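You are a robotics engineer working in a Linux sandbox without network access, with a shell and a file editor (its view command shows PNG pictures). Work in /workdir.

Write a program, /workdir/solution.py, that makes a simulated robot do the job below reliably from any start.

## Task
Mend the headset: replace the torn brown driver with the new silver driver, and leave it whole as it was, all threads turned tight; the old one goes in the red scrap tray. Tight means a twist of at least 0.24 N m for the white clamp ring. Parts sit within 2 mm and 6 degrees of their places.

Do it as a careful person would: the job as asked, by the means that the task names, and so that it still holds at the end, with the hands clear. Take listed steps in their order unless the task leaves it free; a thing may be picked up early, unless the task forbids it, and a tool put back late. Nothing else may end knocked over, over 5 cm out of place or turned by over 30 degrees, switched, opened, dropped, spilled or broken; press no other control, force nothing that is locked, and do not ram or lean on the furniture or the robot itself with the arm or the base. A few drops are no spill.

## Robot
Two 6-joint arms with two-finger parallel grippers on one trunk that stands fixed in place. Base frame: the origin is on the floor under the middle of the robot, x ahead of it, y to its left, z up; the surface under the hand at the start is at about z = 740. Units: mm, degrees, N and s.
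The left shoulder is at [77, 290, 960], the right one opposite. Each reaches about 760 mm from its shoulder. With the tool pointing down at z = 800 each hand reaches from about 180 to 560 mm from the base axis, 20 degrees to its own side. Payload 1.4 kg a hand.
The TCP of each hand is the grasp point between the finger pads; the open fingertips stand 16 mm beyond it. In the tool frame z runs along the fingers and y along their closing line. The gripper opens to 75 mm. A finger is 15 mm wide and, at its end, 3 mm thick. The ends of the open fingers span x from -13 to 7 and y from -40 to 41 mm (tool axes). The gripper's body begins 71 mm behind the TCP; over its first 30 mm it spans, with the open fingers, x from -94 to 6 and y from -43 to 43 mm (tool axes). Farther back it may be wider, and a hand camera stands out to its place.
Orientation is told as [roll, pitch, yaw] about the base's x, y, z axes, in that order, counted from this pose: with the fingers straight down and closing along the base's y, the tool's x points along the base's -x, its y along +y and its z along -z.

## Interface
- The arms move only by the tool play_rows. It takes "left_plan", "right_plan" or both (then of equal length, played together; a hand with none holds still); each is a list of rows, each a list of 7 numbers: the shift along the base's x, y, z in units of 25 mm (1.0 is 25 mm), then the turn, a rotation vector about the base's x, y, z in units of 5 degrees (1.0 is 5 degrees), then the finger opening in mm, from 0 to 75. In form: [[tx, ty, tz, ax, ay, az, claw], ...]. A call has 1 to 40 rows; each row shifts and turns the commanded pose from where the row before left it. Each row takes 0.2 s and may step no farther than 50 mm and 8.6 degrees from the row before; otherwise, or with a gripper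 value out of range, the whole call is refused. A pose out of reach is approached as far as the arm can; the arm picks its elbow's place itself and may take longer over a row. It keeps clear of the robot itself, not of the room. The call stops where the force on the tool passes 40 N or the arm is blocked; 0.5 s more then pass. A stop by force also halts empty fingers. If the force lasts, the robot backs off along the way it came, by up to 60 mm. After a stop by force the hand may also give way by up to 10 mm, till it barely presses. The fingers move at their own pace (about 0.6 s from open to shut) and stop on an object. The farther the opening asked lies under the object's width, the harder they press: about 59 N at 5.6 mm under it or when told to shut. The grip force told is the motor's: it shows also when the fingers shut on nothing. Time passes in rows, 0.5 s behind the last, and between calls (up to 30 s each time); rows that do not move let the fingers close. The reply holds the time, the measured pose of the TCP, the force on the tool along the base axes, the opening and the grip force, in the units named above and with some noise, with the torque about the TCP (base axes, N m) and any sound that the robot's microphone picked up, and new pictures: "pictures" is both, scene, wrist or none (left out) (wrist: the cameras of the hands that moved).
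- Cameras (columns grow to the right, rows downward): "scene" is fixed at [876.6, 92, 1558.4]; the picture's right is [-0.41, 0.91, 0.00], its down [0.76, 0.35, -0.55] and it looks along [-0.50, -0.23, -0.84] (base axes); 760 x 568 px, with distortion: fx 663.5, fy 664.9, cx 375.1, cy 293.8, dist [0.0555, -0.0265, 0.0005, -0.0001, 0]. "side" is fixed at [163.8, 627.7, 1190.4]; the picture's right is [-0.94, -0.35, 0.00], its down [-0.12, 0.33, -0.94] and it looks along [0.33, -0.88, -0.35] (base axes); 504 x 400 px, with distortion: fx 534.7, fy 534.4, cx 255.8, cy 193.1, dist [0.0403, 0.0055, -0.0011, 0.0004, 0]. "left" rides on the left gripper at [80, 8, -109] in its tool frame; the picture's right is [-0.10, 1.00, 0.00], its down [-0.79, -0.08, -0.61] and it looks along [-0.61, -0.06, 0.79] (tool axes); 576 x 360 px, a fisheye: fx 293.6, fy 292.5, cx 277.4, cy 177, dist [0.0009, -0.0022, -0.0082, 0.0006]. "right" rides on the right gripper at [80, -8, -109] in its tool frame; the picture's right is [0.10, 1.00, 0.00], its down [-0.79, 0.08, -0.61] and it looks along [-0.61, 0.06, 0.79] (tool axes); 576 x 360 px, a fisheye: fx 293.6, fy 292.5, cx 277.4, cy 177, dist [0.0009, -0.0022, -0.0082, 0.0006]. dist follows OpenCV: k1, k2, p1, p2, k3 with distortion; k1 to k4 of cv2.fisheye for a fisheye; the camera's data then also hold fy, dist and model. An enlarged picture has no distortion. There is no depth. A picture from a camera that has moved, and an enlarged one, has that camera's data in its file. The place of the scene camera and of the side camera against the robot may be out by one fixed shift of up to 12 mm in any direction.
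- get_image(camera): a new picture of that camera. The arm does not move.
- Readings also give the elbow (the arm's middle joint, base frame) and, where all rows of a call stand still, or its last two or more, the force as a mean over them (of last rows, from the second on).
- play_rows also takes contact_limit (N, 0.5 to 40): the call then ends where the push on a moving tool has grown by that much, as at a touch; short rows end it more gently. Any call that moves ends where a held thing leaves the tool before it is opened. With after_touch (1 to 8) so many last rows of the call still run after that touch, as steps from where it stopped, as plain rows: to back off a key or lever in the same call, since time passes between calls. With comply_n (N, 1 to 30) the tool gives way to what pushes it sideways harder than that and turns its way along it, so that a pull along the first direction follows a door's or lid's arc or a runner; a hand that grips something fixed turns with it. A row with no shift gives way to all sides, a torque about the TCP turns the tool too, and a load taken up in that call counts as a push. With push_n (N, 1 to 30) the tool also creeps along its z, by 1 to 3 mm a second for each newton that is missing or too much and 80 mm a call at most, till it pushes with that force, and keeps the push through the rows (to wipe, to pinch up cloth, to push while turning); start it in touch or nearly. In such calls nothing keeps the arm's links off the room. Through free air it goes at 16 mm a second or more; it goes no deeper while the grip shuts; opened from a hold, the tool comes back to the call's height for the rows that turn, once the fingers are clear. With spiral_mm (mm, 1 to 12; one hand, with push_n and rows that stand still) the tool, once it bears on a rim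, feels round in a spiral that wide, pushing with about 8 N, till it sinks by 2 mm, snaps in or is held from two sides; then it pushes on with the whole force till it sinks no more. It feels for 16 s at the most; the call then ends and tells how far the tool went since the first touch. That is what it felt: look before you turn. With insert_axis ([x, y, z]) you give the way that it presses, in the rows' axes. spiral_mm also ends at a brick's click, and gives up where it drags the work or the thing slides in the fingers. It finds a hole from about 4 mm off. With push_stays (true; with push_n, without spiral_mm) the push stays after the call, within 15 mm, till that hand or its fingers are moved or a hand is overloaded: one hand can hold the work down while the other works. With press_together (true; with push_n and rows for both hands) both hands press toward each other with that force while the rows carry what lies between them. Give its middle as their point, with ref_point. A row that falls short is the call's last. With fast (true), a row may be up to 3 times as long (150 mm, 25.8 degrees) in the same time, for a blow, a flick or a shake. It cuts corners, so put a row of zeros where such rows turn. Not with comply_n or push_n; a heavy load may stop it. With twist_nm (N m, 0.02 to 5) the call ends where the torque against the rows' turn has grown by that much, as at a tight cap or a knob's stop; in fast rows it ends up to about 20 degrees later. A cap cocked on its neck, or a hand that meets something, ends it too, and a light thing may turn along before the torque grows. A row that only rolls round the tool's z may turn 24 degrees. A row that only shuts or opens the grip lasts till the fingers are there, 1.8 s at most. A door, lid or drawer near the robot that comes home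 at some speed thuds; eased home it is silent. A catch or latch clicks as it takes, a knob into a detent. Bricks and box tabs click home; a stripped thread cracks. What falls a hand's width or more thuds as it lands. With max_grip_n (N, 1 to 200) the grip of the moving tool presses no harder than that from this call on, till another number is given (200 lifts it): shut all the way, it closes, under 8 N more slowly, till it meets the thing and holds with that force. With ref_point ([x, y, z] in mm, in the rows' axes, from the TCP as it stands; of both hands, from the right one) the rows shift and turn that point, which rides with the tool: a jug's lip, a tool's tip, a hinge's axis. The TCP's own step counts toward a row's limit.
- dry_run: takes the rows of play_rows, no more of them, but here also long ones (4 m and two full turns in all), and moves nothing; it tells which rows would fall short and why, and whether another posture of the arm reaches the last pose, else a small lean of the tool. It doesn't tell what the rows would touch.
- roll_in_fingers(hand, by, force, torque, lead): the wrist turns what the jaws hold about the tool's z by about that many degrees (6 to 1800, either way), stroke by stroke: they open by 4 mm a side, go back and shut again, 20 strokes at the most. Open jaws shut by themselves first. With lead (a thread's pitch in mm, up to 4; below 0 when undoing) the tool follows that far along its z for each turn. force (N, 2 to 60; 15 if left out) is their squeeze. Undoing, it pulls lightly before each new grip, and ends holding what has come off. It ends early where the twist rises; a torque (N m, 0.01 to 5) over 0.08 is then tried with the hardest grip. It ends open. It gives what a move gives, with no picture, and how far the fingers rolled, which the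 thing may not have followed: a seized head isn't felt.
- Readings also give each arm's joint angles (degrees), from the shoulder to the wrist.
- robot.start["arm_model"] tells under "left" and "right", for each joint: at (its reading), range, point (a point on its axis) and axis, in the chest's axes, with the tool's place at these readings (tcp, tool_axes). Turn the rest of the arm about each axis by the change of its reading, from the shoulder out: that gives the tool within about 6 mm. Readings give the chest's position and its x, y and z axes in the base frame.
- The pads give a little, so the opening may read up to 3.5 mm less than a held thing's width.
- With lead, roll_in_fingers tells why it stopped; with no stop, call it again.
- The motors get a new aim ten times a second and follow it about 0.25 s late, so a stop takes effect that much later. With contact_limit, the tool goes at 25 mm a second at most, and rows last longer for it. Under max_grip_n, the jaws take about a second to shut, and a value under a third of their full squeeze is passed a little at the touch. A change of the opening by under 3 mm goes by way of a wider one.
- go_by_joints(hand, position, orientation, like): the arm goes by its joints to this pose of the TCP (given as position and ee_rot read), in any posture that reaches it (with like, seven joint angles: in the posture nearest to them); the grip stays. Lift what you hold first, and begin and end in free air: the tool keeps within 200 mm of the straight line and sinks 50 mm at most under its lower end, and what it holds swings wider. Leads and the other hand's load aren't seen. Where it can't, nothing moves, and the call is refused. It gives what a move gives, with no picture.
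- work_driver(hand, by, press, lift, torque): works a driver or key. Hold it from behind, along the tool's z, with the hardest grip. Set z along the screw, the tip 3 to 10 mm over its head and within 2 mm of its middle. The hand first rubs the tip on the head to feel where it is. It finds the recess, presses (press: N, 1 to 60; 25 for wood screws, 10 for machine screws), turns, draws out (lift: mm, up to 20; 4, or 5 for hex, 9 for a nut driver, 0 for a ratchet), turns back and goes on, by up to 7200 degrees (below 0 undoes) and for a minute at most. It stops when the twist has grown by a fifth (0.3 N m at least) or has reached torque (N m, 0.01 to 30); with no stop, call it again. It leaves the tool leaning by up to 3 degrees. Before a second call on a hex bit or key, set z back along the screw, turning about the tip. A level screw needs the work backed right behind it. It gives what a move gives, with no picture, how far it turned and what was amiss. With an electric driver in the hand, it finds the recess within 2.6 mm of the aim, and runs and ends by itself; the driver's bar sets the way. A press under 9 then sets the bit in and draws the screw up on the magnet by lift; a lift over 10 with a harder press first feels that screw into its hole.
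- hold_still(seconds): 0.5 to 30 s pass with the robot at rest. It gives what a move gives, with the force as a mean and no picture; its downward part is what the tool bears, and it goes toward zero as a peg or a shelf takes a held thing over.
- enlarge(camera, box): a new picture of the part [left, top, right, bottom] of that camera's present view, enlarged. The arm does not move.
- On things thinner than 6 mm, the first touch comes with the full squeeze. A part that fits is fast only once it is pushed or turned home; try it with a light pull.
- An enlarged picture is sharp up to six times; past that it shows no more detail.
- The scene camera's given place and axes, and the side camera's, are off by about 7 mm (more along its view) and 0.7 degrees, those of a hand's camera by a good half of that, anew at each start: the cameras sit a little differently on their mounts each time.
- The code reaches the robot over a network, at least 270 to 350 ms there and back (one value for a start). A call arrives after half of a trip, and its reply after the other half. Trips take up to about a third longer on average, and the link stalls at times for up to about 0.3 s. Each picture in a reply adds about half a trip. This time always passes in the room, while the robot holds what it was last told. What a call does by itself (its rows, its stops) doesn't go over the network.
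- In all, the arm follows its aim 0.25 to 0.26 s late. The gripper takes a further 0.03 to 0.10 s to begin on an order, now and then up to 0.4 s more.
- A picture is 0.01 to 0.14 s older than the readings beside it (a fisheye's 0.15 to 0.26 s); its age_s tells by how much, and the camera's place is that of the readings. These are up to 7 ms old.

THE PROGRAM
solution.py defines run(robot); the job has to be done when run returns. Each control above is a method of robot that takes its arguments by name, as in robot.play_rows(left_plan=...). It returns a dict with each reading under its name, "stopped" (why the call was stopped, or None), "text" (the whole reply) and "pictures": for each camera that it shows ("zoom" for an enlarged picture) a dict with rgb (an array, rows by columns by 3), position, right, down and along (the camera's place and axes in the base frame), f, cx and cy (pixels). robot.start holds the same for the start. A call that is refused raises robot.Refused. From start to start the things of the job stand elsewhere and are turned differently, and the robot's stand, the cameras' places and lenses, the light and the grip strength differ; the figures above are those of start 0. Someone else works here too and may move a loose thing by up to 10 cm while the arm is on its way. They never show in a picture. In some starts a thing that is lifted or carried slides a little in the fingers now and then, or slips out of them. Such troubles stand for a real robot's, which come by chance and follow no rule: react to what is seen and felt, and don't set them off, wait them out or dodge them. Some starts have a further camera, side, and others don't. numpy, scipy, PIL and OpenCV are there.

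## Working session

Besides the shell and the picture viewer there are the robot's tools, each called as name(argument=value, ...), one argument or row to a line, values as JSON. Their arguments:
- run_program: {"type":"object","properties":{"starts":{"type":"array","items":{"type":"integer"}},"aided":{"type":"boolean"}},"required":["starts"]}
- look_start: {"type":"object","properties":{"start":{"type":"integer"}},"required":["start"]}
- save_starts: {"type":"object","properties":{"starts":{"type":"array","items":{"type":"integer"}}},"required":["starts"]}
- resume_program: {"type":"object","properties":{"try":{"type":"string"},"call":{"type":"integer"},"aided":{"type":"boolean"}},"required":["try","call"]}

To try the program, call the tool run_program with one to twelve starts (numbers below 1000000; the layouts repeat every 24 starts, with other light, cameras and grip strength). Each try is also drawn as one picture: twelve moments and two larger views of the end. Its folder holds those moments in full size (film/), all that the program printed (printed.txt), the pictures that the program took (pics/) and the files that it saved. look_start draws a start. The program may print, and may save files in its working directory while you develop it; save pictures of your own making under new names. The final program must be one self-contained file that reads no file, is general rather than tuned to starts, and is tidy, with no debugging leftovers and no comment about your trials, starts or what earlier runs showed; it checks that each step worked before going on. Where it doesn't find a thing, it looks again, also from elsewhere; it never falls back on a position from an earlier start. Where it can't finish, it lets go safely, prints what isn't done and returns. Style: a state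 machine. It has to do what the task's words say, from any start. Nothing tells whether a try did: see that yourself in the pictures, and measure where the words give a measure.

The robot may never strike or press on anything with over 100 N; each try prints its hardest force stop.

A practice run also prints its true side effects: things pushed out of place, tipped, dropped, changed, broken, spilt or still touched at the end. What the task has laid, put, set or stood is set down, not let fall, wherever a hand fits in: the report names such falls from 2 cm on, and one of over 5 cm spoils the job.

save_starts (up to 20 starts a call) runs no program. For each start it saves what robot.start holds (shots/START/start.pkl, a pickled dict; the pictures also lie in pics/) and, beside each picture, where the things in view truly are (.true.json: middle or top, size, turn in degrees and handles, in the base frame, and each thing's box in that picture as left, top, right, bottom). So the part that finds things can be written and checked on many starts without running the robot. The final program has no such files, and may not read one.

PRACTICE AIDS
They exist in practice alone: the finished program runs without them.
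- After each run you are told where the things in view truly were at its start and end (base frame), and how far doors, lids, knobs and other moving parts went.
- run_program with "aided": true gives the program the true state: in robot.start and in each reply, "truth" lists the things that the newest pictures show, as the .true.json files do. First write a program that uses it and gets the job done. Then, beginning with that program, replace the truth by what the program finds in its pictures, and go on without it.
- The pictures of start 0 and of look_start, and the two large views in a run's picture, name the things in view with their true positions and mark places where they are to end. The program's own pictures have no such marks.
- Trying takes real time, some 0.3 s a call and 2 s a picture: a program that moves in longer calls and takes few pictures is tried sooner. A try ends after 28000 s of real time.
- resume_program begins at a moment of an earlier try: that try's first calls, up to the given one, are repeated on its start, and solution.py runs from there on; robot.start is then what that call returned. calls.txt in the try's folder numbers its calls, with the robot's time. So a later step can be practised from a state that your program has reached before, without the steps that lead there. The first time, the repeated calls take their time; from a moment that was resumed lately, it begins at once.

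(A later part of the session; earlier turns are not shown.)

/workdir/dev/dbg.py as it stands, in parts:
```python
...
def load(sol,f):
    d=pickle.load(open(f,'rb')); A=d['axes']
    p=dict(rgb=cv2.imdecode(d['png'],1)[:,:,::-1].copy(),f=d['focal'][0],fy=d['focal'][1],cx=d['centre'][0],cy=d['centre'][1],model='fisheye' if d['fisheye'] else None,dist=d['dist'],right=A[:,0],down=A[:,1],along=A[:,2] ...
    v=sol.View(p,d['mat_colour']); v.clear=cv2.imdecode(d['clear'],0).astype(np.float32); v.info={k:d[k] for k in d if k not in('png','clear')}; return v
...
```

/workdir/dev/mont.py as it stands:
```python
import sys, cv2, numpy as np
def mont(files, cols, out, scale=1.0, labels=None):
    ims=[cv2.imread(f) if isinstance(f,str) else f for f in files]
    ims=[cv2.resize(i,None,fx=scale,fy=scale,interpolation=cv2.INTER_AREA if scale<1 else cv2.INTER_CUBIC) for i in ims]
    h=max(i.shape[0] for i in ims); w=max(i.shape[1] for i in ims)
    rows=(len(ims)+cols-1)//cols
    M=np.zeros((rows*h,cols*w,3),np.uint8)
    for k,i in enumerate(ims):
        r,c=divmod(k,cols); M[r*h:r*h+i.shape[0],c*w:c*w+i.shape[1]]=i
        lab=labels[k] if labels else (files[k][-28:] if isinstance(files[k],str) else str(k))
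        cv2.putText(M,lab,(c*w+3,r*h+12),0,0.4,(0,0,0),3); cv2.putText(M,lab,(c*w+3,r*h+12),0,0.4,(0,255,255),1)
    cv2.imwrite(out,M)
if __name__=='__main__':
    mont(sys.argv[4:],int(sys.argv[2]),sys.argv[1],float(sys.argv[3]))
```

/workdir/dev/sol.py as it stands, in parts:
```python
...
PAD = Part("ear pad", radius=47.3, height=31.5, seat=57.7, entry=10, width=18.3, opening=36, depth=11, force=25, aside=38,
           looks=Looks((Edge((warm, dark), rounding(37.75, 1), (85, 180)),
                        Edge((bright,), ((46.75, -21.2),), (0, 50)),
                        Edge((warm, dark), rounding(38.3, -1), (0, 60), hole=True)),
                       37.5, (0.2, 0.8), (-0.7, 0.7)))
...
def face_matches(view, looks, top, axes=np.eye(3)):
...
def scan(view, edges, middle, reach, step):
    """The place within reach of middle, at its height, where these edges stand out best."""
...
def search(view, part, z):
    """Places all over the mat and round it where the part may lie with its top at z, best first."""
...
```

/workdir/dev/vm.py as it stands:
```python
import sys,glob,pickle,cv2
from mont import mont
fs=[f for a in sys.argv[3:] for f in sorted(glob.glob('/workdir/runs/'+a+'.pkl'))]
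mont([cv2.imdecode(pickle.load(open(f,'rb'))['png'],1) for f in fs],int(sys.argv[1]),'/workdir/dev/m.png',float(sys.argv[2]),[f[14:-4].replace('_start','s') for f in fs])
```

```bash
cd /workdir/dev; cat > t_search.py <<'E'
import sol,dbg,sys,numpy as np,cv2,glob
from sol import *
from multiprocessing import Pool
np.set_printoptions(precision=0,suppress=True,linewidth=200)
def one(f):
    view=dbg.load(sol,f)
    pl=search(view,PAD,PAD.seat)
    return f[14:],view.info['tip'],[(p[:2],round(float(scan(view,PAD.looks.edges,p,0,2.5)[0]),2)) for p in pl[:6]],scan(view,PAD.looks.edges,np.array([62,30,57.7]),6,2.5),face_matches(view,PAD.looks,np.array([62,30,57.7]))
fs=sorted(sum([glob.glob(f'/workdir/runs/{r}/v001[01]w.pkl') for r in sys.argv[1:]],[]))
for r in Pool().map(one,fs): print(*r)
E
python3 t_search.py '040_*' '038_*' | sed 's/array//g'; python3 vm.py 2 1.2 '040_start47/v001[26]w'
```

```text
038_start0/v0010w.pkl [-135.  230.  218.] [(([60., 32.]), 0.52), (([50., 50.]), 0.5)] (np.float32(0.5081027), ([61., 32., 58.])) True
038_start0/v0011w.pkl [-138. -334.  210.] [(([52., 10.]), 0.36), (([72., 50.]), 0.27), (([ 122., -165.]), 0.26), (([ 200., -190.]), 0.24)] (np.float32(0.2867962), ([61., 24., 58.])) True
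038_start2/v0010w.pkl [ 28. 190. 214.] [(([62., 32.]), 0.54), (([62., 50.]), 0.43), (([45., 42.]), 0.33), (([ -25., -290.]), 0.26)] (np.float32(0.5312035), ([61., 32., 58.])) True
038_start2/v0011w.pkl [-336. -195.  217.] [(([  88., -205.]), 0.3)] (np.float32(0.1693248), ([56., 29., 58.])) False
038_start5/v0010w.pkl [-133.  181.  218.] [(([60., 32.]), 0.6), (([45., 45.]), 0.59), (([122., -38.]), 0.31), (([132.,  20.]), 0.28), (([ -50., -298.]), 0.25), (([ -68., -300.]), 0.25)] (np.float32(0.59484416), ([61., 32., 58.])) True
038_start5/v0011w.pkl [-154. -323.  214.] [(([50., 10.]), 0.55)] (np.float32(0.43141297), ([58., 24., 58.])) True
038_start9/v0010w.pkl [-185.  134.  217.] [(([42., 42.]), 0.52), (([142., -15.]), 0.35), (([190., -65.]), 0.33), (([152.,   0.]), 0.31), (([115., -50.]), 0.29), (([ 115., -200.]), 0.27)] (np.float32(0.44841403), ([58., 32., 58.])) True
038_start9/v0011w.pkl [-229. -328.  217.] [(([45., 10.]), 0.56), (([ 152., -288.]), 0.3), (([ 150., -260.]), 0.28), (([100.,  55.]), 0.28), (([112.,  38.]), 0.27)] (np.float32(0.46147862), ([56., 24., 58.])) True
040_start26/v0010w.pkl [ 29. 190. 215.] [(([62., 30.]), 0.73), (([58., 50.]), 0.47)] (np.float32(0.7582371), ([61., 32., 58.])) True
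040_start26/v0011w.pkl [-338. -197.  215.] [(([  88., -208.]), 0.3), (([78., 98.]), 0.25), (([ 130., -258.]), 0.24)] (np.float32(0.16566984), ([56., 26., 58.])) False
040_start27/v0010w.pkl [-185.  134.  213.] [(([60., 30.]), 0.54), (([42., 42.]), 0.52), (([150.,   0.]), 0.29)] (np.float32(0.5525257), ([58., 32., 58.])) True
040_start27/v0011w.pkl [-227. -326.  216.] [(([45., 10.]), 0.57), (([78., -2.]), 0.3)] (np.float32(0.4231992), ([56., 24., 58.])) True
040_start29/v0010w.pkl [-134.  181.  217.] [(([60., 32.]), 0.56), (([45., 45.]), 0.55), (([122., -40.]), 0.29), (([ -62., -300.]), 0.27), (([132.,  20.]), 0.26)] (np.float32(0.5617535), ([61., 32., 58.])) True
040_start29/v0011w.pkl [-155. -324.  213.] [(([50.,  8.]), 0.61), (([72., 50.]), 0.39), (([105.,  48.]), 0.29), (([100.,  -5.]), 0.27)] (np.float32(0.4591359), ([58., 24., 58.])) True
040_start38/v0010w.pkl [-185.  240.  217.] [(([45., 42.]), 0.57), (([112.,  18.]), 0.3), (([155., -12.]), 0.28), (([152.,  70.]), 0.27), (([ -75., -290.]), 0.27), (([115., -52.]), 0.27)] (np.float32(0.5156202), ([61., 32., 58.])) True
040_start38/v0011w.pkl [-189. -333.  216.] [(([48., 10.]), 0.43), (([110.,  48.]), 0.26), (([52., 50.]), 0.26), (([ 110., -200.]), 0.24)] (np.float32(0.30849946), ([58., 24., 58.])) True
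040_start40/v0010w.pkl [-184.  229.  217.] [(([48., 50.]), 0.52), (([112.,  18.]), 0.31), (([152., -18.]), 0.3), (([155.,   0.]), 0.27), (([112.,  52.]), 0.27), (([110., -52.]), 0.25)] (np.float32(0.49802408), ([58., 34., 58.])) True
040_start40/v0011w.pkl [-186. -329.  215.] [(([48., 10.]), 0.51), (([75., 50.]), 0.36), (([50., 50.]), 0.27), (([-20., 432.]), 0.26), (([100.,  55.]), 0.24)] (np.float32(0.3532105), ([58., 24., 58.])) True
040_start47/v0010w.pkl [-184.  183.  217.] [(([200.,  45.]), 0.34), (([152., 100.]), 0.31), (([152.,  -2.]), 0.29), (([112., -50.]), 0.27)] (np.float32(0.47191197), ([58., 32., 58.])) True
040_start47/v0011w.pkl [-200. -333.  215.] [(([45., 10.]), 0.63), (([80., 55.]), 0.41), (([100.,  55.]), 0.3), (([152., -65.]), 0.26), (([200., -15.]), 0.28), (([112., 118.]), 0.25)] (np.float32(0.4205703), ([56., 24., 58.])) True
```

View /workdir/dev/m.png

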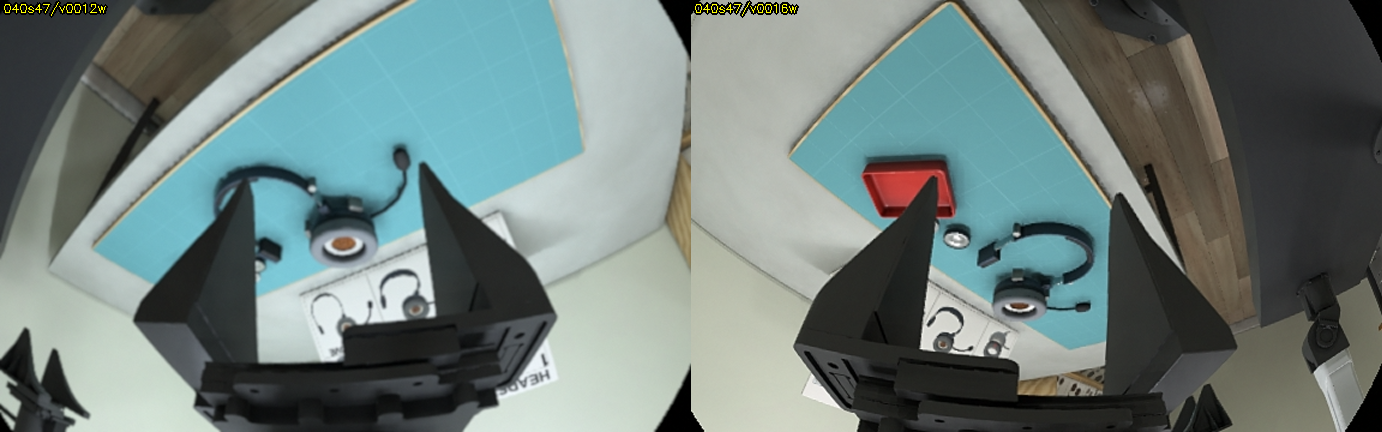

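```bash
cd /workdir/runs; awk '/== take_old_driver_out/{p=1} p' 040_start38/log.txt | cut -c1-150 | sed 's/^ *//; s/  */ /g' | sed -n 1,215p
```

```text
== take_old_driver_out at call 381, t=562.2, real 00:47:22
[386] look l tip=[66.8 31.8 66.5] rpy=[ 0.1 -18.3 -23.3] jump=[ 1.1 1.5 -0.6] n=[279] w=45.3
cup [62.8 32. 0.2]
fit torn driver: guess=[62.8 32. 39.7] top=[63.2 32. 38.4] at_h=[62.1 32.6 39.7] lean=0.2 q=1.00
[391] descend () {'above': 12.6} ok=True steps=3 tip-goal=[-0.1 0.1 12.5]
[392] look l tip=[64.2 31.8 47.3] rpy=[ 0.2 -17.9 -23.4] jump=[-0.1 0.2 -0.2] n=[259] w=45.3
cup [62.7 31.9 0.1]
fit torn driver: guess=[62.7 31.9 39.7] top=[63.1 32. 38.5] at_h=[62. 32.6 39.7] lean=0.3 q=1.00
[395] descend () {'above': 7.1} ok=True steps=2 tip-goal=[-0.4 -0.3 7.5]
[399] descend () {'stall': 3} ok=True steps=4 tip-goal=[ 0.2 -0.5 0. ]
[401] shut 12 w=38.9 moved=[ 0.1 -0.2 1.1] lag=[ 0.6 -1. 4.6]
[402] look l tip=[64.6 30.7 36.4] rpy=[ 0.2 -18. -23.6] jump=[ 0.3 0.1 -0.3] n=[246] w=38.9
fit torn driver: guess=[63. 32.1 38.7] top=[62.9 31.3 39.5] at_h=[63.9 30.8 38.7] lean=0.9 q=0.95
[408] look l tip=[62.2 31.3 40.6] rpy=[ 0.2 -17.2 -23.7] jump=[-0.3 -0.1 -0.4] n=[260] w=38.9
cup [62.7 31.9 -0.1]
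[414] look l tip=[ -95.5 -145.5 44.5] rpy=[ 0.5 -18.1 -50.3] jump=[ 1. -2.7 -1.1] n=[229] w=38.9
[418] descend () {'above': 9} ok=True steps=3 tip-goal=[-0.1 0. 10.5]
[419] look l tip=[-100. -141. 24.1] rpy=[ 0.3 -17.7 -49.8] jump=[-0.4 -0.5 -0. ] n=[189] w=38.9
[424] descend () {'stall': 4} ok=True steps=5 tip-goal=[-0.4 -0.2 0.5]
scrap old driver
== scrap_old_driver at call 428, t=623.6, real 00:49:15
[429] look r tip=[-188.9 -333.7 217.2] rpy=[ -0.9 -12.5 37.6] jump=[ 0.2 -0.1 1. ] n=[189, 189] w=74.9
[435] look r tip=[-100.8 -139.7 45.5] rpy=[ 1.6 -11.4 33.7] jump=[-2.8 0.2 0.1] n=[200] w=54.1
fit torn driver: guess=[-100.4 -140.2 16. ] top=[-101.5 -137.5 15. ] at_h=[-102.1 -138. 16. ] lean=1.6 q=0.79
fit torn driver: guess=[-102.1 -138. 16. ] top=[-101.6 -137.5 15.4] at_h=[-101.9 -137.8 16. ] lean=1.6 q=0.83
[441] descend () {'above': 15.4} ok=True steps=3 tip-goal=[-0.4 0.4 15.8]
[442] look r tip=[-101.1 -136.7 25.3] rpy=[ 0.3 -11.9 34.2] jump=[-0. -0. -0.1] n=[177] w=54.1
fit torn driver: guess=[-101.9 -137.8 16. ] top=[-102.1 -137.9 16.5] at_h=[-101.8 -137.6 16. ] lean=2.8 q=0.83
[444] descend () {'above': 9.9} ok=True steps=1 tip-goal=[-0.1 0.7 10.6]
[449] descend () {'stall': 3} ok=True steps=5 tip-goal=[-0.3 0.4 -0.5]
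[451] shut 12 w=38.7 moved=[-0.1 -0.1 -0.2] lag=[ 0.5 -0.2 0.8]
[452] look r tip=[-100.8 -137. 8.4] rpy=[ 0.3 -12. 34.2] jump=[-0.1 -0. -0.1] n=[151] w=38.7
fit torn driver: guess=[-101.8 -137.6 16. ] top=[-103.4 -138.8 17.7] at_h=[-102.1 -137.7 16. ] lean=0.5 q=0.83
[457] look r tip=[ -36.2 -278.3 46.1] rpy=[ -0.6 -13.5 12. ] jump=[ 3. -0.3 1.8] n=[263] w=38.7
[462] descend () {'above': 9} ok=True steps=4 tip-goal=[ 2.5 -0.1 10. ]
[463] look r tip=[ -34. -280.6 22.3] rpy=[ -0.6 -12.1 11.6] jump=[ 0.4 -1. 0.1] n=[228] w=38.7
[476] descend () {'stall': 4} ok=False steps=13 tip-goal=[0.4 0.3 0.6]
check tray
== check_tray at call 479, t=695.1, real 00:51:12
[482] look r tip=[-189.8 -329.8 211.9] rpy=[ -0.4 -11.9 37.1] jump=[-0.7 1.1 -2.1] n=[228, 230] w=74.8
fit new driver
== fit_new_driver at call 482, t=700.6, real 00:51:23
[483] look l tip=[-185.2 235.2 219.9] rpy=[ 0.7 -13.1 -30.6] jump=[-3.2 -1.6 3.3] n=[376, 385] w=75.0
[484] look r tip=[-189.7 -330. 211.9] rpy=[ -0.4 -11.9 37.1] jump=[ 0.1 -0.1 -0.2] n=[222, 221] w=74.8
[486] look l tip=[-133.8 51.4 143.4] rpy=[ -0.2 -11. -33.9] jump=[ 2.1 0.6 -1. ] n=[437, 32] w=75.0
fit new driver: guess=[ 112.5 -260. 16. ] top=[ 113. -258.6 16.8] at_h=[ 114.2 -259.9 16. ] lean=0.2 q=0.83
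[489] look l tip=[-185. 235.3 215. ] rpy=[ 0.6 -11.7 -31.2] jump=[-1.8 -1. 0.6] n=[386, 384] w=75.0
[490] look r tip=[-189.7 -330.4 211.8] rpy=[ -0.4 -12. 37.1] jump=[ 0. -0.1 -0.3] n=[241, 232] w=74.8
[493] look r tip=[ 116.3 -264.5 53.1] rpy=[ 0.4 -22.1 10.7] jump=[-0.4 -3.3 4.3] n=[160] w=54.9
fit new driver: guess=[ 114.2 -259.9 16. ] top=[ 112.7 -259.8 16.2] at_h=[ 112.9 -259.8 16. ] lean=0.6 q=0.93
fit new driver: guess=[ 112.9 -259.8 16. ] top=[ 112.8 -259.8 16.2] at_h=[ 113. -259.8 16. ] lean=0.6 q=0.93
[501] descend () {'above': 15.4} ok=True steps=4 tip-goal=[ 1. 0.8 16.7]
[502] look r tip=[ 116. -258.7 26.3] rpy=[ 0.1 -22.2 10.4] jump=[ 0.6 -0. 0.1] n=[169] w=54.9
fit new driver: guess=[ 113. -259.8 16. ] top=[ 113.2 -260. 15.7] at_h=[ 112.9 -260. 16. ] lean=0.0 q=1.00
[504] descend () {'above': 9.9} ok=True steps=1 tip-goal=[-0. 0.5 10.5]
[509] descend () {'stall': 3} ok=True steps=5 tip-goal=[-0.8 -0. -1.7]
[511] shut 12 w=38.9 moved=[ 0.2 -0.5 -0.1] lag=[-1.3 -0.9 -0.9]
[512] look r tip=[ 111.7 -259.6 4.7] rpy=[ -0. -21.8 10.4] jump=[-0.3 1.2 -0.4] n=[174] w=38.9
fit new driver: guess=[ 112.9 -260. 16. ] top=[ 113.6 -259.2 15.3] at_h=[ 112.5 -259.4 16. ] lean=0.2 q=1.00
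[519] look r tip=[-103.2 -169.8 30.8] rpy=[ 1. -21.7 29.5] jump=[-2.5 2. 0.3] n=[182] w=38.9
[523] descend () {'above': 9} ok=True steps=3 tip-goal=[-0.4 0.6 10.4]
[524] look r tip=[-101.6 -171. 15.2] rpy=[ 0.3 -22.2 29.6] jump=[-0.4 1. 0.2] n=[139] w=38.9
[529] descend () {'stall': 4} ok=True steps=5 tip-goal=[-0.1 -0.2 0.6]
[537] look l tip=[ -91.5 -175. 46.6] rpy=[ -0.4 -17.2 -52. ] jump=[ 3.9 2.4 -3.7] n=[229] w=53.7
fit new driver: guess=[-100.1 -172.3 16. ] top=[ -99.4 -171.5 16. ] at_h=[ -99.5 -171.5 16. ] lean=0.5 q=0.91
fit new driver: guess=[ -99.5 -171.5 16. ] top=[ -99.4 -171.4 16.2] at_h=[ -99.3 -171.6 16. ] lean=0.5 q=0.91
[543] descend () {'above': 12.8} ok=True steps=2 tip-goal=[ 0.4 -0. 11.9]
[544] look l tip=[ -98.4 -172.5 23.1] rpy=[ 0. -18.6 -51.6] jump=[-0.4 0.2 -0.8] n=[181] w=53.7
fit new driver: guess=[ -99.3 -171.6 16. ] top=[ -99.3 -172. 15.4] at_h=[ -99.7 -171.4 16. ] lean=0.1 q=1.00
[548] descend () {'above': 7.3} ok=True steps=3 tip-goal=[0.6 0.8 7. ]
[555] descend () {'stall': 3} ok=True steps=7 tip-goal=[ 0.2 -0.1 -0.5]
[557] shut 12 w=38.9 moved=[ 1.1 -1.8 3.9] lag=[ 1.7 -1.9 5.8]
[558] look l tip=[ -97.3 -174.1 16.6] rpy=[ 0.1 -19.6 -51.9] jump=[ 0.2 -0.1 0.7] n=[162] w=38.9
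fit new driver: guess=[ -99.7 -171.4 16. ] top=[ -98.9 -172.3 15. ] at_h=[ -99.6 -171.2 16. ] lean=0.5 q=1.00
setback: the fingers sit too deep or too high on the driver
fit new driver
== fit_new_driver at call 562, t=833.7, real 00:54:53
[565] look l tip=[ -94.7 -177.4 51.6] rpy=[ 0.3 -18.7 -52.2] jump=[-0.5 -0.9 0.1] n=[216] w=53.8
fit new driver: guess=[ -99.7 -171.4 16. ] top=[ -98.3 -172.2 16.1] at_h=[ -98.3 -172.3 16. ] lean=0.7 q=0.94
fit new driver: guess=[ -98.3 -172.3 16. ] top=[ -98.2 -172.3 16. ] at_h=[ -98.2 -172.4 16. ] lean=0.7 q=0.93
[573] descend () {'above': 12.8} ok=True steps=4 tip-goal=[-1.3 1. 13. ]
[574] look l tip=[ -99. -173. 25.3] rpy=[ -0.1 -17.3 -52. ] jump=[-0.7 -0.2 0.1] n=[193] w=53.8
fit new driver: guess=[ -98.2 -172.4 16. ] top=[ -98.2 -172.8 15.7] at_h=[ -98.4 -172.5 16. ] lean=0.0 q=1.00
[576] descend () {'above': 7.3} ok=True steps=1 tip-goal=[-1.3 0.5 7.6]
[580] descend () {'stall': 3} ok=True steps=4 tip-goal=[-0.3 0.1 0.2]
[582] shut 12 w=39.0 moved=[ 0.4 0.3 -0.1] lag=[ 0.7 -1.5 4.6]
[583] look l tip=[ -97.5 -173.9 14.1] rpy=[ 0. -17. -52.1] jump=[-0. 0.5 -0.2] n=[183] w=39.0
fit new driver: guess=[ -98.4 -172.5 16. ] top=[ -98. -173.5 15.3] at_h=[ -98.4 -172.7 16. ] lean=0.6 q=1.00
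setback: the fingers sit too deep or too high on the driver
fit new driver
== fit_new_driver at call 588, t=867.5, real 00:55:46
[591] look l tip=[ -93.7 -178.4 49.8] rpy=[ 0.2 -18.4 -52.4] jump=[ 0.7 -0.2 0. ] n=[218] w=54.0
fit new driver: guess=[ -98.4 -172.5 16. ] top=[ -97.6 -173.6 16.2] at_h=[ -97.5 -173.8 16. ] lean=0.5 q=0.92
fit new driver: guess=[ -97.5 -173.8 16. ] top=[ -97.5 -173.7 16.3] at_h=[ -97.4 -173.9 16. ] lean=0.6 q=0.92
[598] descend () {'above': 12.8} ok=True steps=4 tip-goal=[ 0.3 -0.3 14.1]
[599] look l tip=[ -96.5 -175.4 26.3] rpy=[ 0. -18.2 -51.9] jump=[-0.2 -0.1 0.1] n=[180] w=54.0
fit new driver: guess=[ -97.4 -173.9 16. ] top=[ -97.4 -174.2 15.7] at_h=[ -97.6 -173.9 16. ] lean=0.0 q=1.00
[602] descend () {'above': 7.3} ok=True steps=2 tip-goal=[-0. 0.2 5.8]
[605] descend () {'stall': 3} ok=True steps=3 tip-goal=[-0.6 0.2 0.5]
[607] shut 12 w=39.0 moved=[ 0.4 0.2 -0.4] lag=[ 1.3 -1.8 4.5]
[608] look l tip=[ -96.3 -175. 14.2] rpy=[ 0.2 -17.9 -52.1] jump=[ 0.3 0.6 -0.3] n=[185] w=39.0
fit new driver: guess=[ -97.6 -173.9 16. ] top=[ -97.2 -174.1 15. ] at_h=[ -97.9 -173. 16. ] lean=0.7 q=1.00
setback: the fingers sit too deep or too high on the driver
fit new driver
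== fit_new_driver at call 613, t=899.9, real 00:56:38
[616] look l tip=[ -93.7 -178.2 47.7] rpy=[ 0.3 -18.3 -52.3] jump=[ 0.3 -0. 0. ] n=[208] w=53.8
fit new driver: guess=[ -97.6 -173.9 16. ] top=[ -95.8 -174.7 16. ] at_h=[ -95.8 -174.8 16. ] lean=0.5 q=0.92
fit new driver: guess=[ -95.8 -174.8 16. ] top=[ -95.7 -174.9 15.9] at_h=[ -95.7 -174.9 16. ] lean=0.2 q=0.89
[624] descend () {'above': 12.8} ok=True steps=5 tip-goal=[-0.1 -0.7 12.6]
[625] look l tip=[ -95.1 -176.8 25. ] rpy=[ 0.2 -18.3 -52.1] jump=[-0.3 -0.3 0.4] n=[178] w=53.8
fit new driver: guess=[ -95.7 -174.9 16. ] top=[ -95.7 -175.2 15.8] at_h=[ -95.8 -174.9 16. ] lean=0.1 q=1.00
[628] descend () {'above': 7.3} ok=True steps=2 tip-goal=[-1.3 -0.4 6. ]
[631] descend () {'stall': 3} ok=True steps=3 tip-goal=[ 0.1 -0.3 0.3]
[633] shut 12 w=39.0 moved=[-0.5 -0.5 -0.1] lag=[ 0.3 -1.9 4.3]
[634] look l tip=[ -95. -176.6 13.6] rpy=[ 0.2 -18.2 -52.2] jump=[ 0.1 0.5 -0.4] n=[173] w=39.0
fit new driver: guess=[ -95.8 -174.9 16. ] top=[ -95.6 -176.2 15.1] at_h=[ -96.2 -175.1 16. ] lean=0.2 q=1.00
[640] look l tip=[64.4 27.6 69.4] rpy=[ -0. -18.6 -24. ] jump=[-2. 0.6 3. ] n=[284] w=39.0
cup [62.8 31.9 0.2]
fit new driver: guess=[62.6 28.4 71.7] top=[63.3 28.1 71.2] at_h=[62.7 28.4 71.7] lean=0.5 q=0.99
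[646] descend () {'above': 11} ok=True steps=3 tip-goal=[-0. -0.4 12. ]
[647] look l tip=[64.4 30.6 48. ] rpy=[ 0. -18.5 -23.4] jump=[-0.1 -0.3 -0.2] n=[286] w=39.0
cup [62.7 31.7 0.1]
fit new driver: guess=[62.6 31.3 50.4] top=[63.3 31. 49.8] at_h=[62.6 31.4 50.4] lean=0.3 q=0.99
[650] descend () {'above': 6} ok=True steps=1 tip-goal=[ 0. -0.2 7.3]
[651] look l tip=[64.8 30.9 43.7] rpy=[ -0.1 -18.5 -23.4] jump=[0.2 0. 0. ] n=[279] w=39.0
[655] descend () {'stall': 5} ok=True steps=4 tip-goal=[-0.1 0.1 0.1]
[656] look l tip=[64.5 31. 36.2] rpy=[ 0. -18.6 -23.4] jump=[-0. -0. -0.1] n=[262] w=39.0
cup [62.6 31.6 -0.1]
fit new driver: guess=[62.7 31.7 38.6] top=[63.4 31.4 38. ] at_h=[62.7 31.8 38.6] lean=0.3 q=0.99
[664] look l tip=[64.6 31.5 60.5] rpy=[ 0. -17.6 -23.4] jump=[ 0.7 2.2 -0.1] n=[293] w=74.8
cup [62.8 32. 0.1]
fit new driver: guess=[62.8 32. 39.7] top=[62.5 32.2 38.9] at_h=[61.8 32.6 39.7] lean=0.2 q=0.97
fit grille
== fit_grille at call 665, t=None, real 00:58:36
[669] look l tip=[ 66.2 199.3 39.7] rpy=[ 0.3 -19.1 -5. ] jump=[-0.8 -0.8 1.2] n=[214] w=58.0
fit grille: guess=[ 62. 203.7 5.9] top=[ 62.3 204.3 5.8] at_h=[ 62.1 204.4 5.9] lean=0.1 q=1.00
fit grille: guess=[ 62.1 204.4 5.9] top=[ 62.4 204.3 5.8] at_h=[ 62.2 204.3 5.9] lean=0.1 q=1.00
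[677] descend () {'above': 12.6} ok=True steps=4 tip-goal=[ 1.5 0.4 13.5]
[678] look l tip=[ 65.2 203.7 15.9] rpy=[ 0.1 -18.2 -4.3] jump=[ 0.1 -0.9 0.1] n=[210] w=58.0
fit grille: guess=[ 62.2 204.3 5.9] top=[ 62.1 204.3 6. ] at_h=[ 62.2 204.3 5.9] lean=0.0 q=1.00
[680] descend () {'above': 7.1} ok=True steps=1 tip-goal=[ 0.7 -0.2 8.1]
[693] descend () {'stall': 3} ok=True steps=13 tip-goal=[0.6 0.1 0.5]
[695] shut 15 w=43.8 moved=[ 0.5 0. -0.2] lag=[ 2.2 -2.2 5.2]
[696] look l tip=[ 64.7 204.3 3.8] rpy=[ 0.1 -18.3 -4.2] jump=[-0.1 1.3 -0.4] n=[210] w=43.8
fit grille: guess=[ 62.2 204.3 5.9] top=[ 61.4 204.4 5.9] at_h=[ 61.4 204.4 5.9] lean=0.1 q=1.00
[702] look l tip=[70.2 31.2 68.4] rpy=[ 0.3 -17.9 -23.3] jump=[ 0.7 1.2 -0.5] n=[303] w=43.8
cup [62.9 31.8 0.1]
fit grille: guess=[67.2 32.3 70.5] top=[67.1 32.3 70.4] at_h=[67. 32.4 70.5] lean=0.3 q=1.00
[708] descend () {'above': 12.5} ok=True steps=1 tip-goal=[-0.6 0.4 12.6]
[709] look l tip=[65.1 30.8 49.4] rpy=[ 0.1 -17.9 -23.4] jump=[-0.2 -0.3 -1. ] n=[299] w=43.8
cup [62.7 31.9 0.1]
fit grille: guess=[62. 32. 51.5] top=[61.8 32. 51.6] at_h=[61.9 32. 51.5] lean=0.2 q=1.00
[713] descend () {'above': 7.5} ok=True steps=2 tip-goal=[-0. -0.6 8. ]
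[714] look l tip=[65.9 30.3 46.1] rpy=[ 0.1 -18.3 -23.4] jump=[0.2 0.1 0.1] n=[289] w=43.8
[719] descend () {'stall': 5} ok=True steps=5 tip-goal=[-0.6 -0.3 -0.1]
[720] look l tip=[65.3 30.3 38. ] rpy=[ 0.1 -18.6 -23.4] jump=[ 0.2 -0.2 0.3] n=[268] w=43.8
cup None
setback: the cup's dots do not show
[726] look l tip=[ 89. 160.1 36.4] rpy=[ 0.1 -18.7 -9.1] jump=[-1. -0.8 0.9] n=[222] w=43.8
[732] descend () {'above': 9} ok=True steps=4 tip-goal=[0.6 0.8 9.2]
[733] look l tip=[ 87.8 164. 12.9] rpy=[ 0.1 -17.9 -8.6] jump=[ 0.1 -0.4 0.1] n=[202] w=43.8
[737] descend () {'stall': 4} ok=True steps=4 tip-goal=[-0.8 0.2 0.3]
fit grille
== fit_grille at call 744, t=1065.6, real 01:01:14
[747] look l tip=[ 87.6 163.7 37.2] rpy=[ 0.2 -18.4 -8.9] jump=[0.1 0.3 0.1] n=[219] w=58.0
fit grille: guess=[ 83.3 164.2 5.9] top=[ 83.6 164.5 5.9] at_h=[ 83.6 164.5 5.9] lean=0.1 q=1.00
fit grille: guess=[ 83.6 164.5 5.9] top=[ 83.6 164.5 6. ] at_h=[ 83.7 164.5 5.9] lean=0.1 q=1.00
[754] descend () {'above': 12.6} ok=True steps=4 tip-goal=[ 0.1 -0.2 13.5]
[755] look l tip=[ 85.2 164. 15.6] rpy=[ 0.2 -18.4 -8.9] jump=[ 0. -0. -0.1] n=[199] w=58.0
fit grille: guess=[ 83.7 164.5 5.9] top=[ 83.6 164.4 6. ] at_h=[ 83.7 164.4 5.9] lean=0.1 q=1.00
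[757] descend () {'above': 7.1} ok=True steps=1 tip-goal=[0.3 0.2 8.2]
[761] descend () {'stall': 3} ok=True steps=4 tip-goal=[ 0.1 -1.3 0.3]
[763] shut 15 w=43.7 moved=[ 0.5 -0.7 -0.2] lag=[ 2.4 -1.2 4.1]
[764] look l tip=[ 86.6 163.9 3.9] rpy=[ 0.3 -18.3 -9. ] jump=[ 0. 1.4 -0. ] n=[184] w=43.7
fit grille: guess=[ 83.7 164.4 5.9] top=[ 83.7 164.2 5.8] at_h=[ 83.6 164.2 5.9] lean=0.0 q=1.00
[770] look l tip=[68.9 27.9 67.8] rpy=[ 0.2 -18.2 -23.6] jump=[ 0.6 -0.4 -0.3] n=[290] w=43.7
cup [62.8 31.9 0.2]
fit grille: guess=[66. 29. 69.9] top=[66.2 29. 69.7] at_h=[65.9 29.1 69.9] lean=0.1 q=1.00
[778] descend () {'above': 12.5} ok=True steps=3 tip-goal=[-0.4 0.2 9.9]
[779] look l tip=[64.6 29.4 46.8] rpy=[ 0.2 -17.9 -23.3] jump=[-0.7 -1.6 -0.8] n=[291] w=43.7
cup [62.8 31.7 -0.1]
fit grille: guess=[61.8 30.4 48.9] top=[61.7 30.5 48.9] at_h=[61.7 30.4 48.9] lean=0.4 q=1.00
[781] descend () {'above': 7.5} ok=True steps=0 tip-goal=[-1. -1.3 9. ]
[782] look l tip=[64.6 29.4 46.8] rpy=[ 0.2 -17.9 -23.3] jump=[0. 0.1 0. ] n=[282] w=43.7
[787] look l tip=[64.6 29.6 47. ] rpy=[ 0.2 -18. -23.3] jump=[-0.4 -0.6 0.2] n=[280] w=43.7
[792] look l tip=[66.8 30.9 48.5] rpy=[ 0.2 -18.2 -23.2] jump=[ 0.3 0. -0.2] n=[278] w=43.7
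[797] look l tip=[64.1 32.3 45.1] rpy=[ 0.1 -17.8 -23.2] jump=[0.3 0.4 0.1] n=[283] w=43.7
[802] look l tip=[67. 31.1 48.7] rpy=[ 0.1 -18.3 -23.2] jump=[ 0.4 1.1 -0. ] n=[290] w=43.7
[810] descend () {'stall': 5} ok=True steps=8 tip-goal=[ 0.7 -0.6 0.6]
[811] look l tip=[66.7 30.8 38.5] rpy=[ 0.2 -18.8 -23.2] jump=[0.4 0.7 0.2] n=[266] w=43.7
cup [63.4 30.9 -1.1]
fit grille: guess=[63.8 31.8 40.6] top=[63.9 31.8 40.5] at_h=[63.8 31.8 40.6] lean=0.7 q=1.00
[820] look l tip=[65.6 29.2 60.3] rpy=[ 0.1 -18. -23.5] jump=[ 0. -0. -0.1] n=[289] w=74.6
cup [63. 31.9 -0.2]
fit grille: guess=[63. 31.9 40.9] top=[63.8 31.9 39.9] at_h=[62.9 32.4 40.9] lean=0.0 q=1.00
set ring on
== set_ring_on at call 821, t=None, real 01:04:08
[825] look l tip=[-55. 205.6 47.6] rpy=[ 0.5 -18.9 -5.1] jump=[-0.3 -3.8 2.2] n=[344] w=65.7
fit clamp ring: guess=[-60. 212. 15.] top=[-59.3 212.6 14.8] at_h=[-59.4 212.6 15. ] lean=0.0 q=0.80
[829] look l tip=[-54.7 209.4 44.8] rpy=[ 0.8 -18.3 -19.6] jump=[-0.1 -0.3 -0.2] n=[338] w=65.7
fit clamp ring: guess=[-59.4 212.6 15. ] top=[-59.2 212.1 14.7] at_h=[-59.4 212.3 15. ] lean=0.2 q=0.78
[835] descend () {'above': 17} ok=True steps=3 tip-goal=[-1.9 -0.1 17.5]
[836] look l tip=[-59.5 212. 24.3] rpy=[ -0.2 -17.5 -19.2] jump=[ 0.3 -0. 0.1] n=[287] w=65.7
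fit clamp ring: guess=[-59.4 212.3 15. ] top=[-59.5 212.2 15. ] at_h=[-59.5 212.2 15. ] lean=0.3 q=0.87
[839] descend () {'above': 11.5} ok=True steps=2 tip-goal=[ 1.2 0.3 12.3]
[844] descend () {'stall': 3} ok=True steps=5 tip-goal=[0.2 0.6 0.6]
[846] shut 30 w=52.7 moved=[-0. -0.2 0. ] lag=[ 1.1 -1.8 2.1]
[847] look l tip=[-57.6 212.3 7.3] rpy=[ -0.1 -17.7 -19.2] jump=[ 0.2 1.5 -0.5] n=[239] w=52.7
fit clamp ring: guess=[-59.5 212.2 15. ] top=[-59.3 212.7 15.1] at_h=[-59.1 212.7 15. ] lean=0.3 q=0.96
[852] look l tip=[68.8 32.4 73.6] rpy=[ -0. -18. -23.6] jump=[-0.1 2.6 -1.2] n=[307] w=52.7
cup [62.9 31.8 -0. ]
fit clamp ring: guess=[67.3 32.9 81.3] top=[67.2 32.9 81.1] at_h=[66.9 33.1 81.3] lean=0.4 q=0.76
[858] descend () {'above': 16} ok=True steps=3 tip-goal=[ 0.3 -0.5 16.7]
[859] look l tip=[64.8 30.7 54.4] rpy=[ -0.2 -17.8 -23.3] jump=[-0. -0.1 0.1] n=[274] w=52.7
cup [62.8 31.9 0.1]
```

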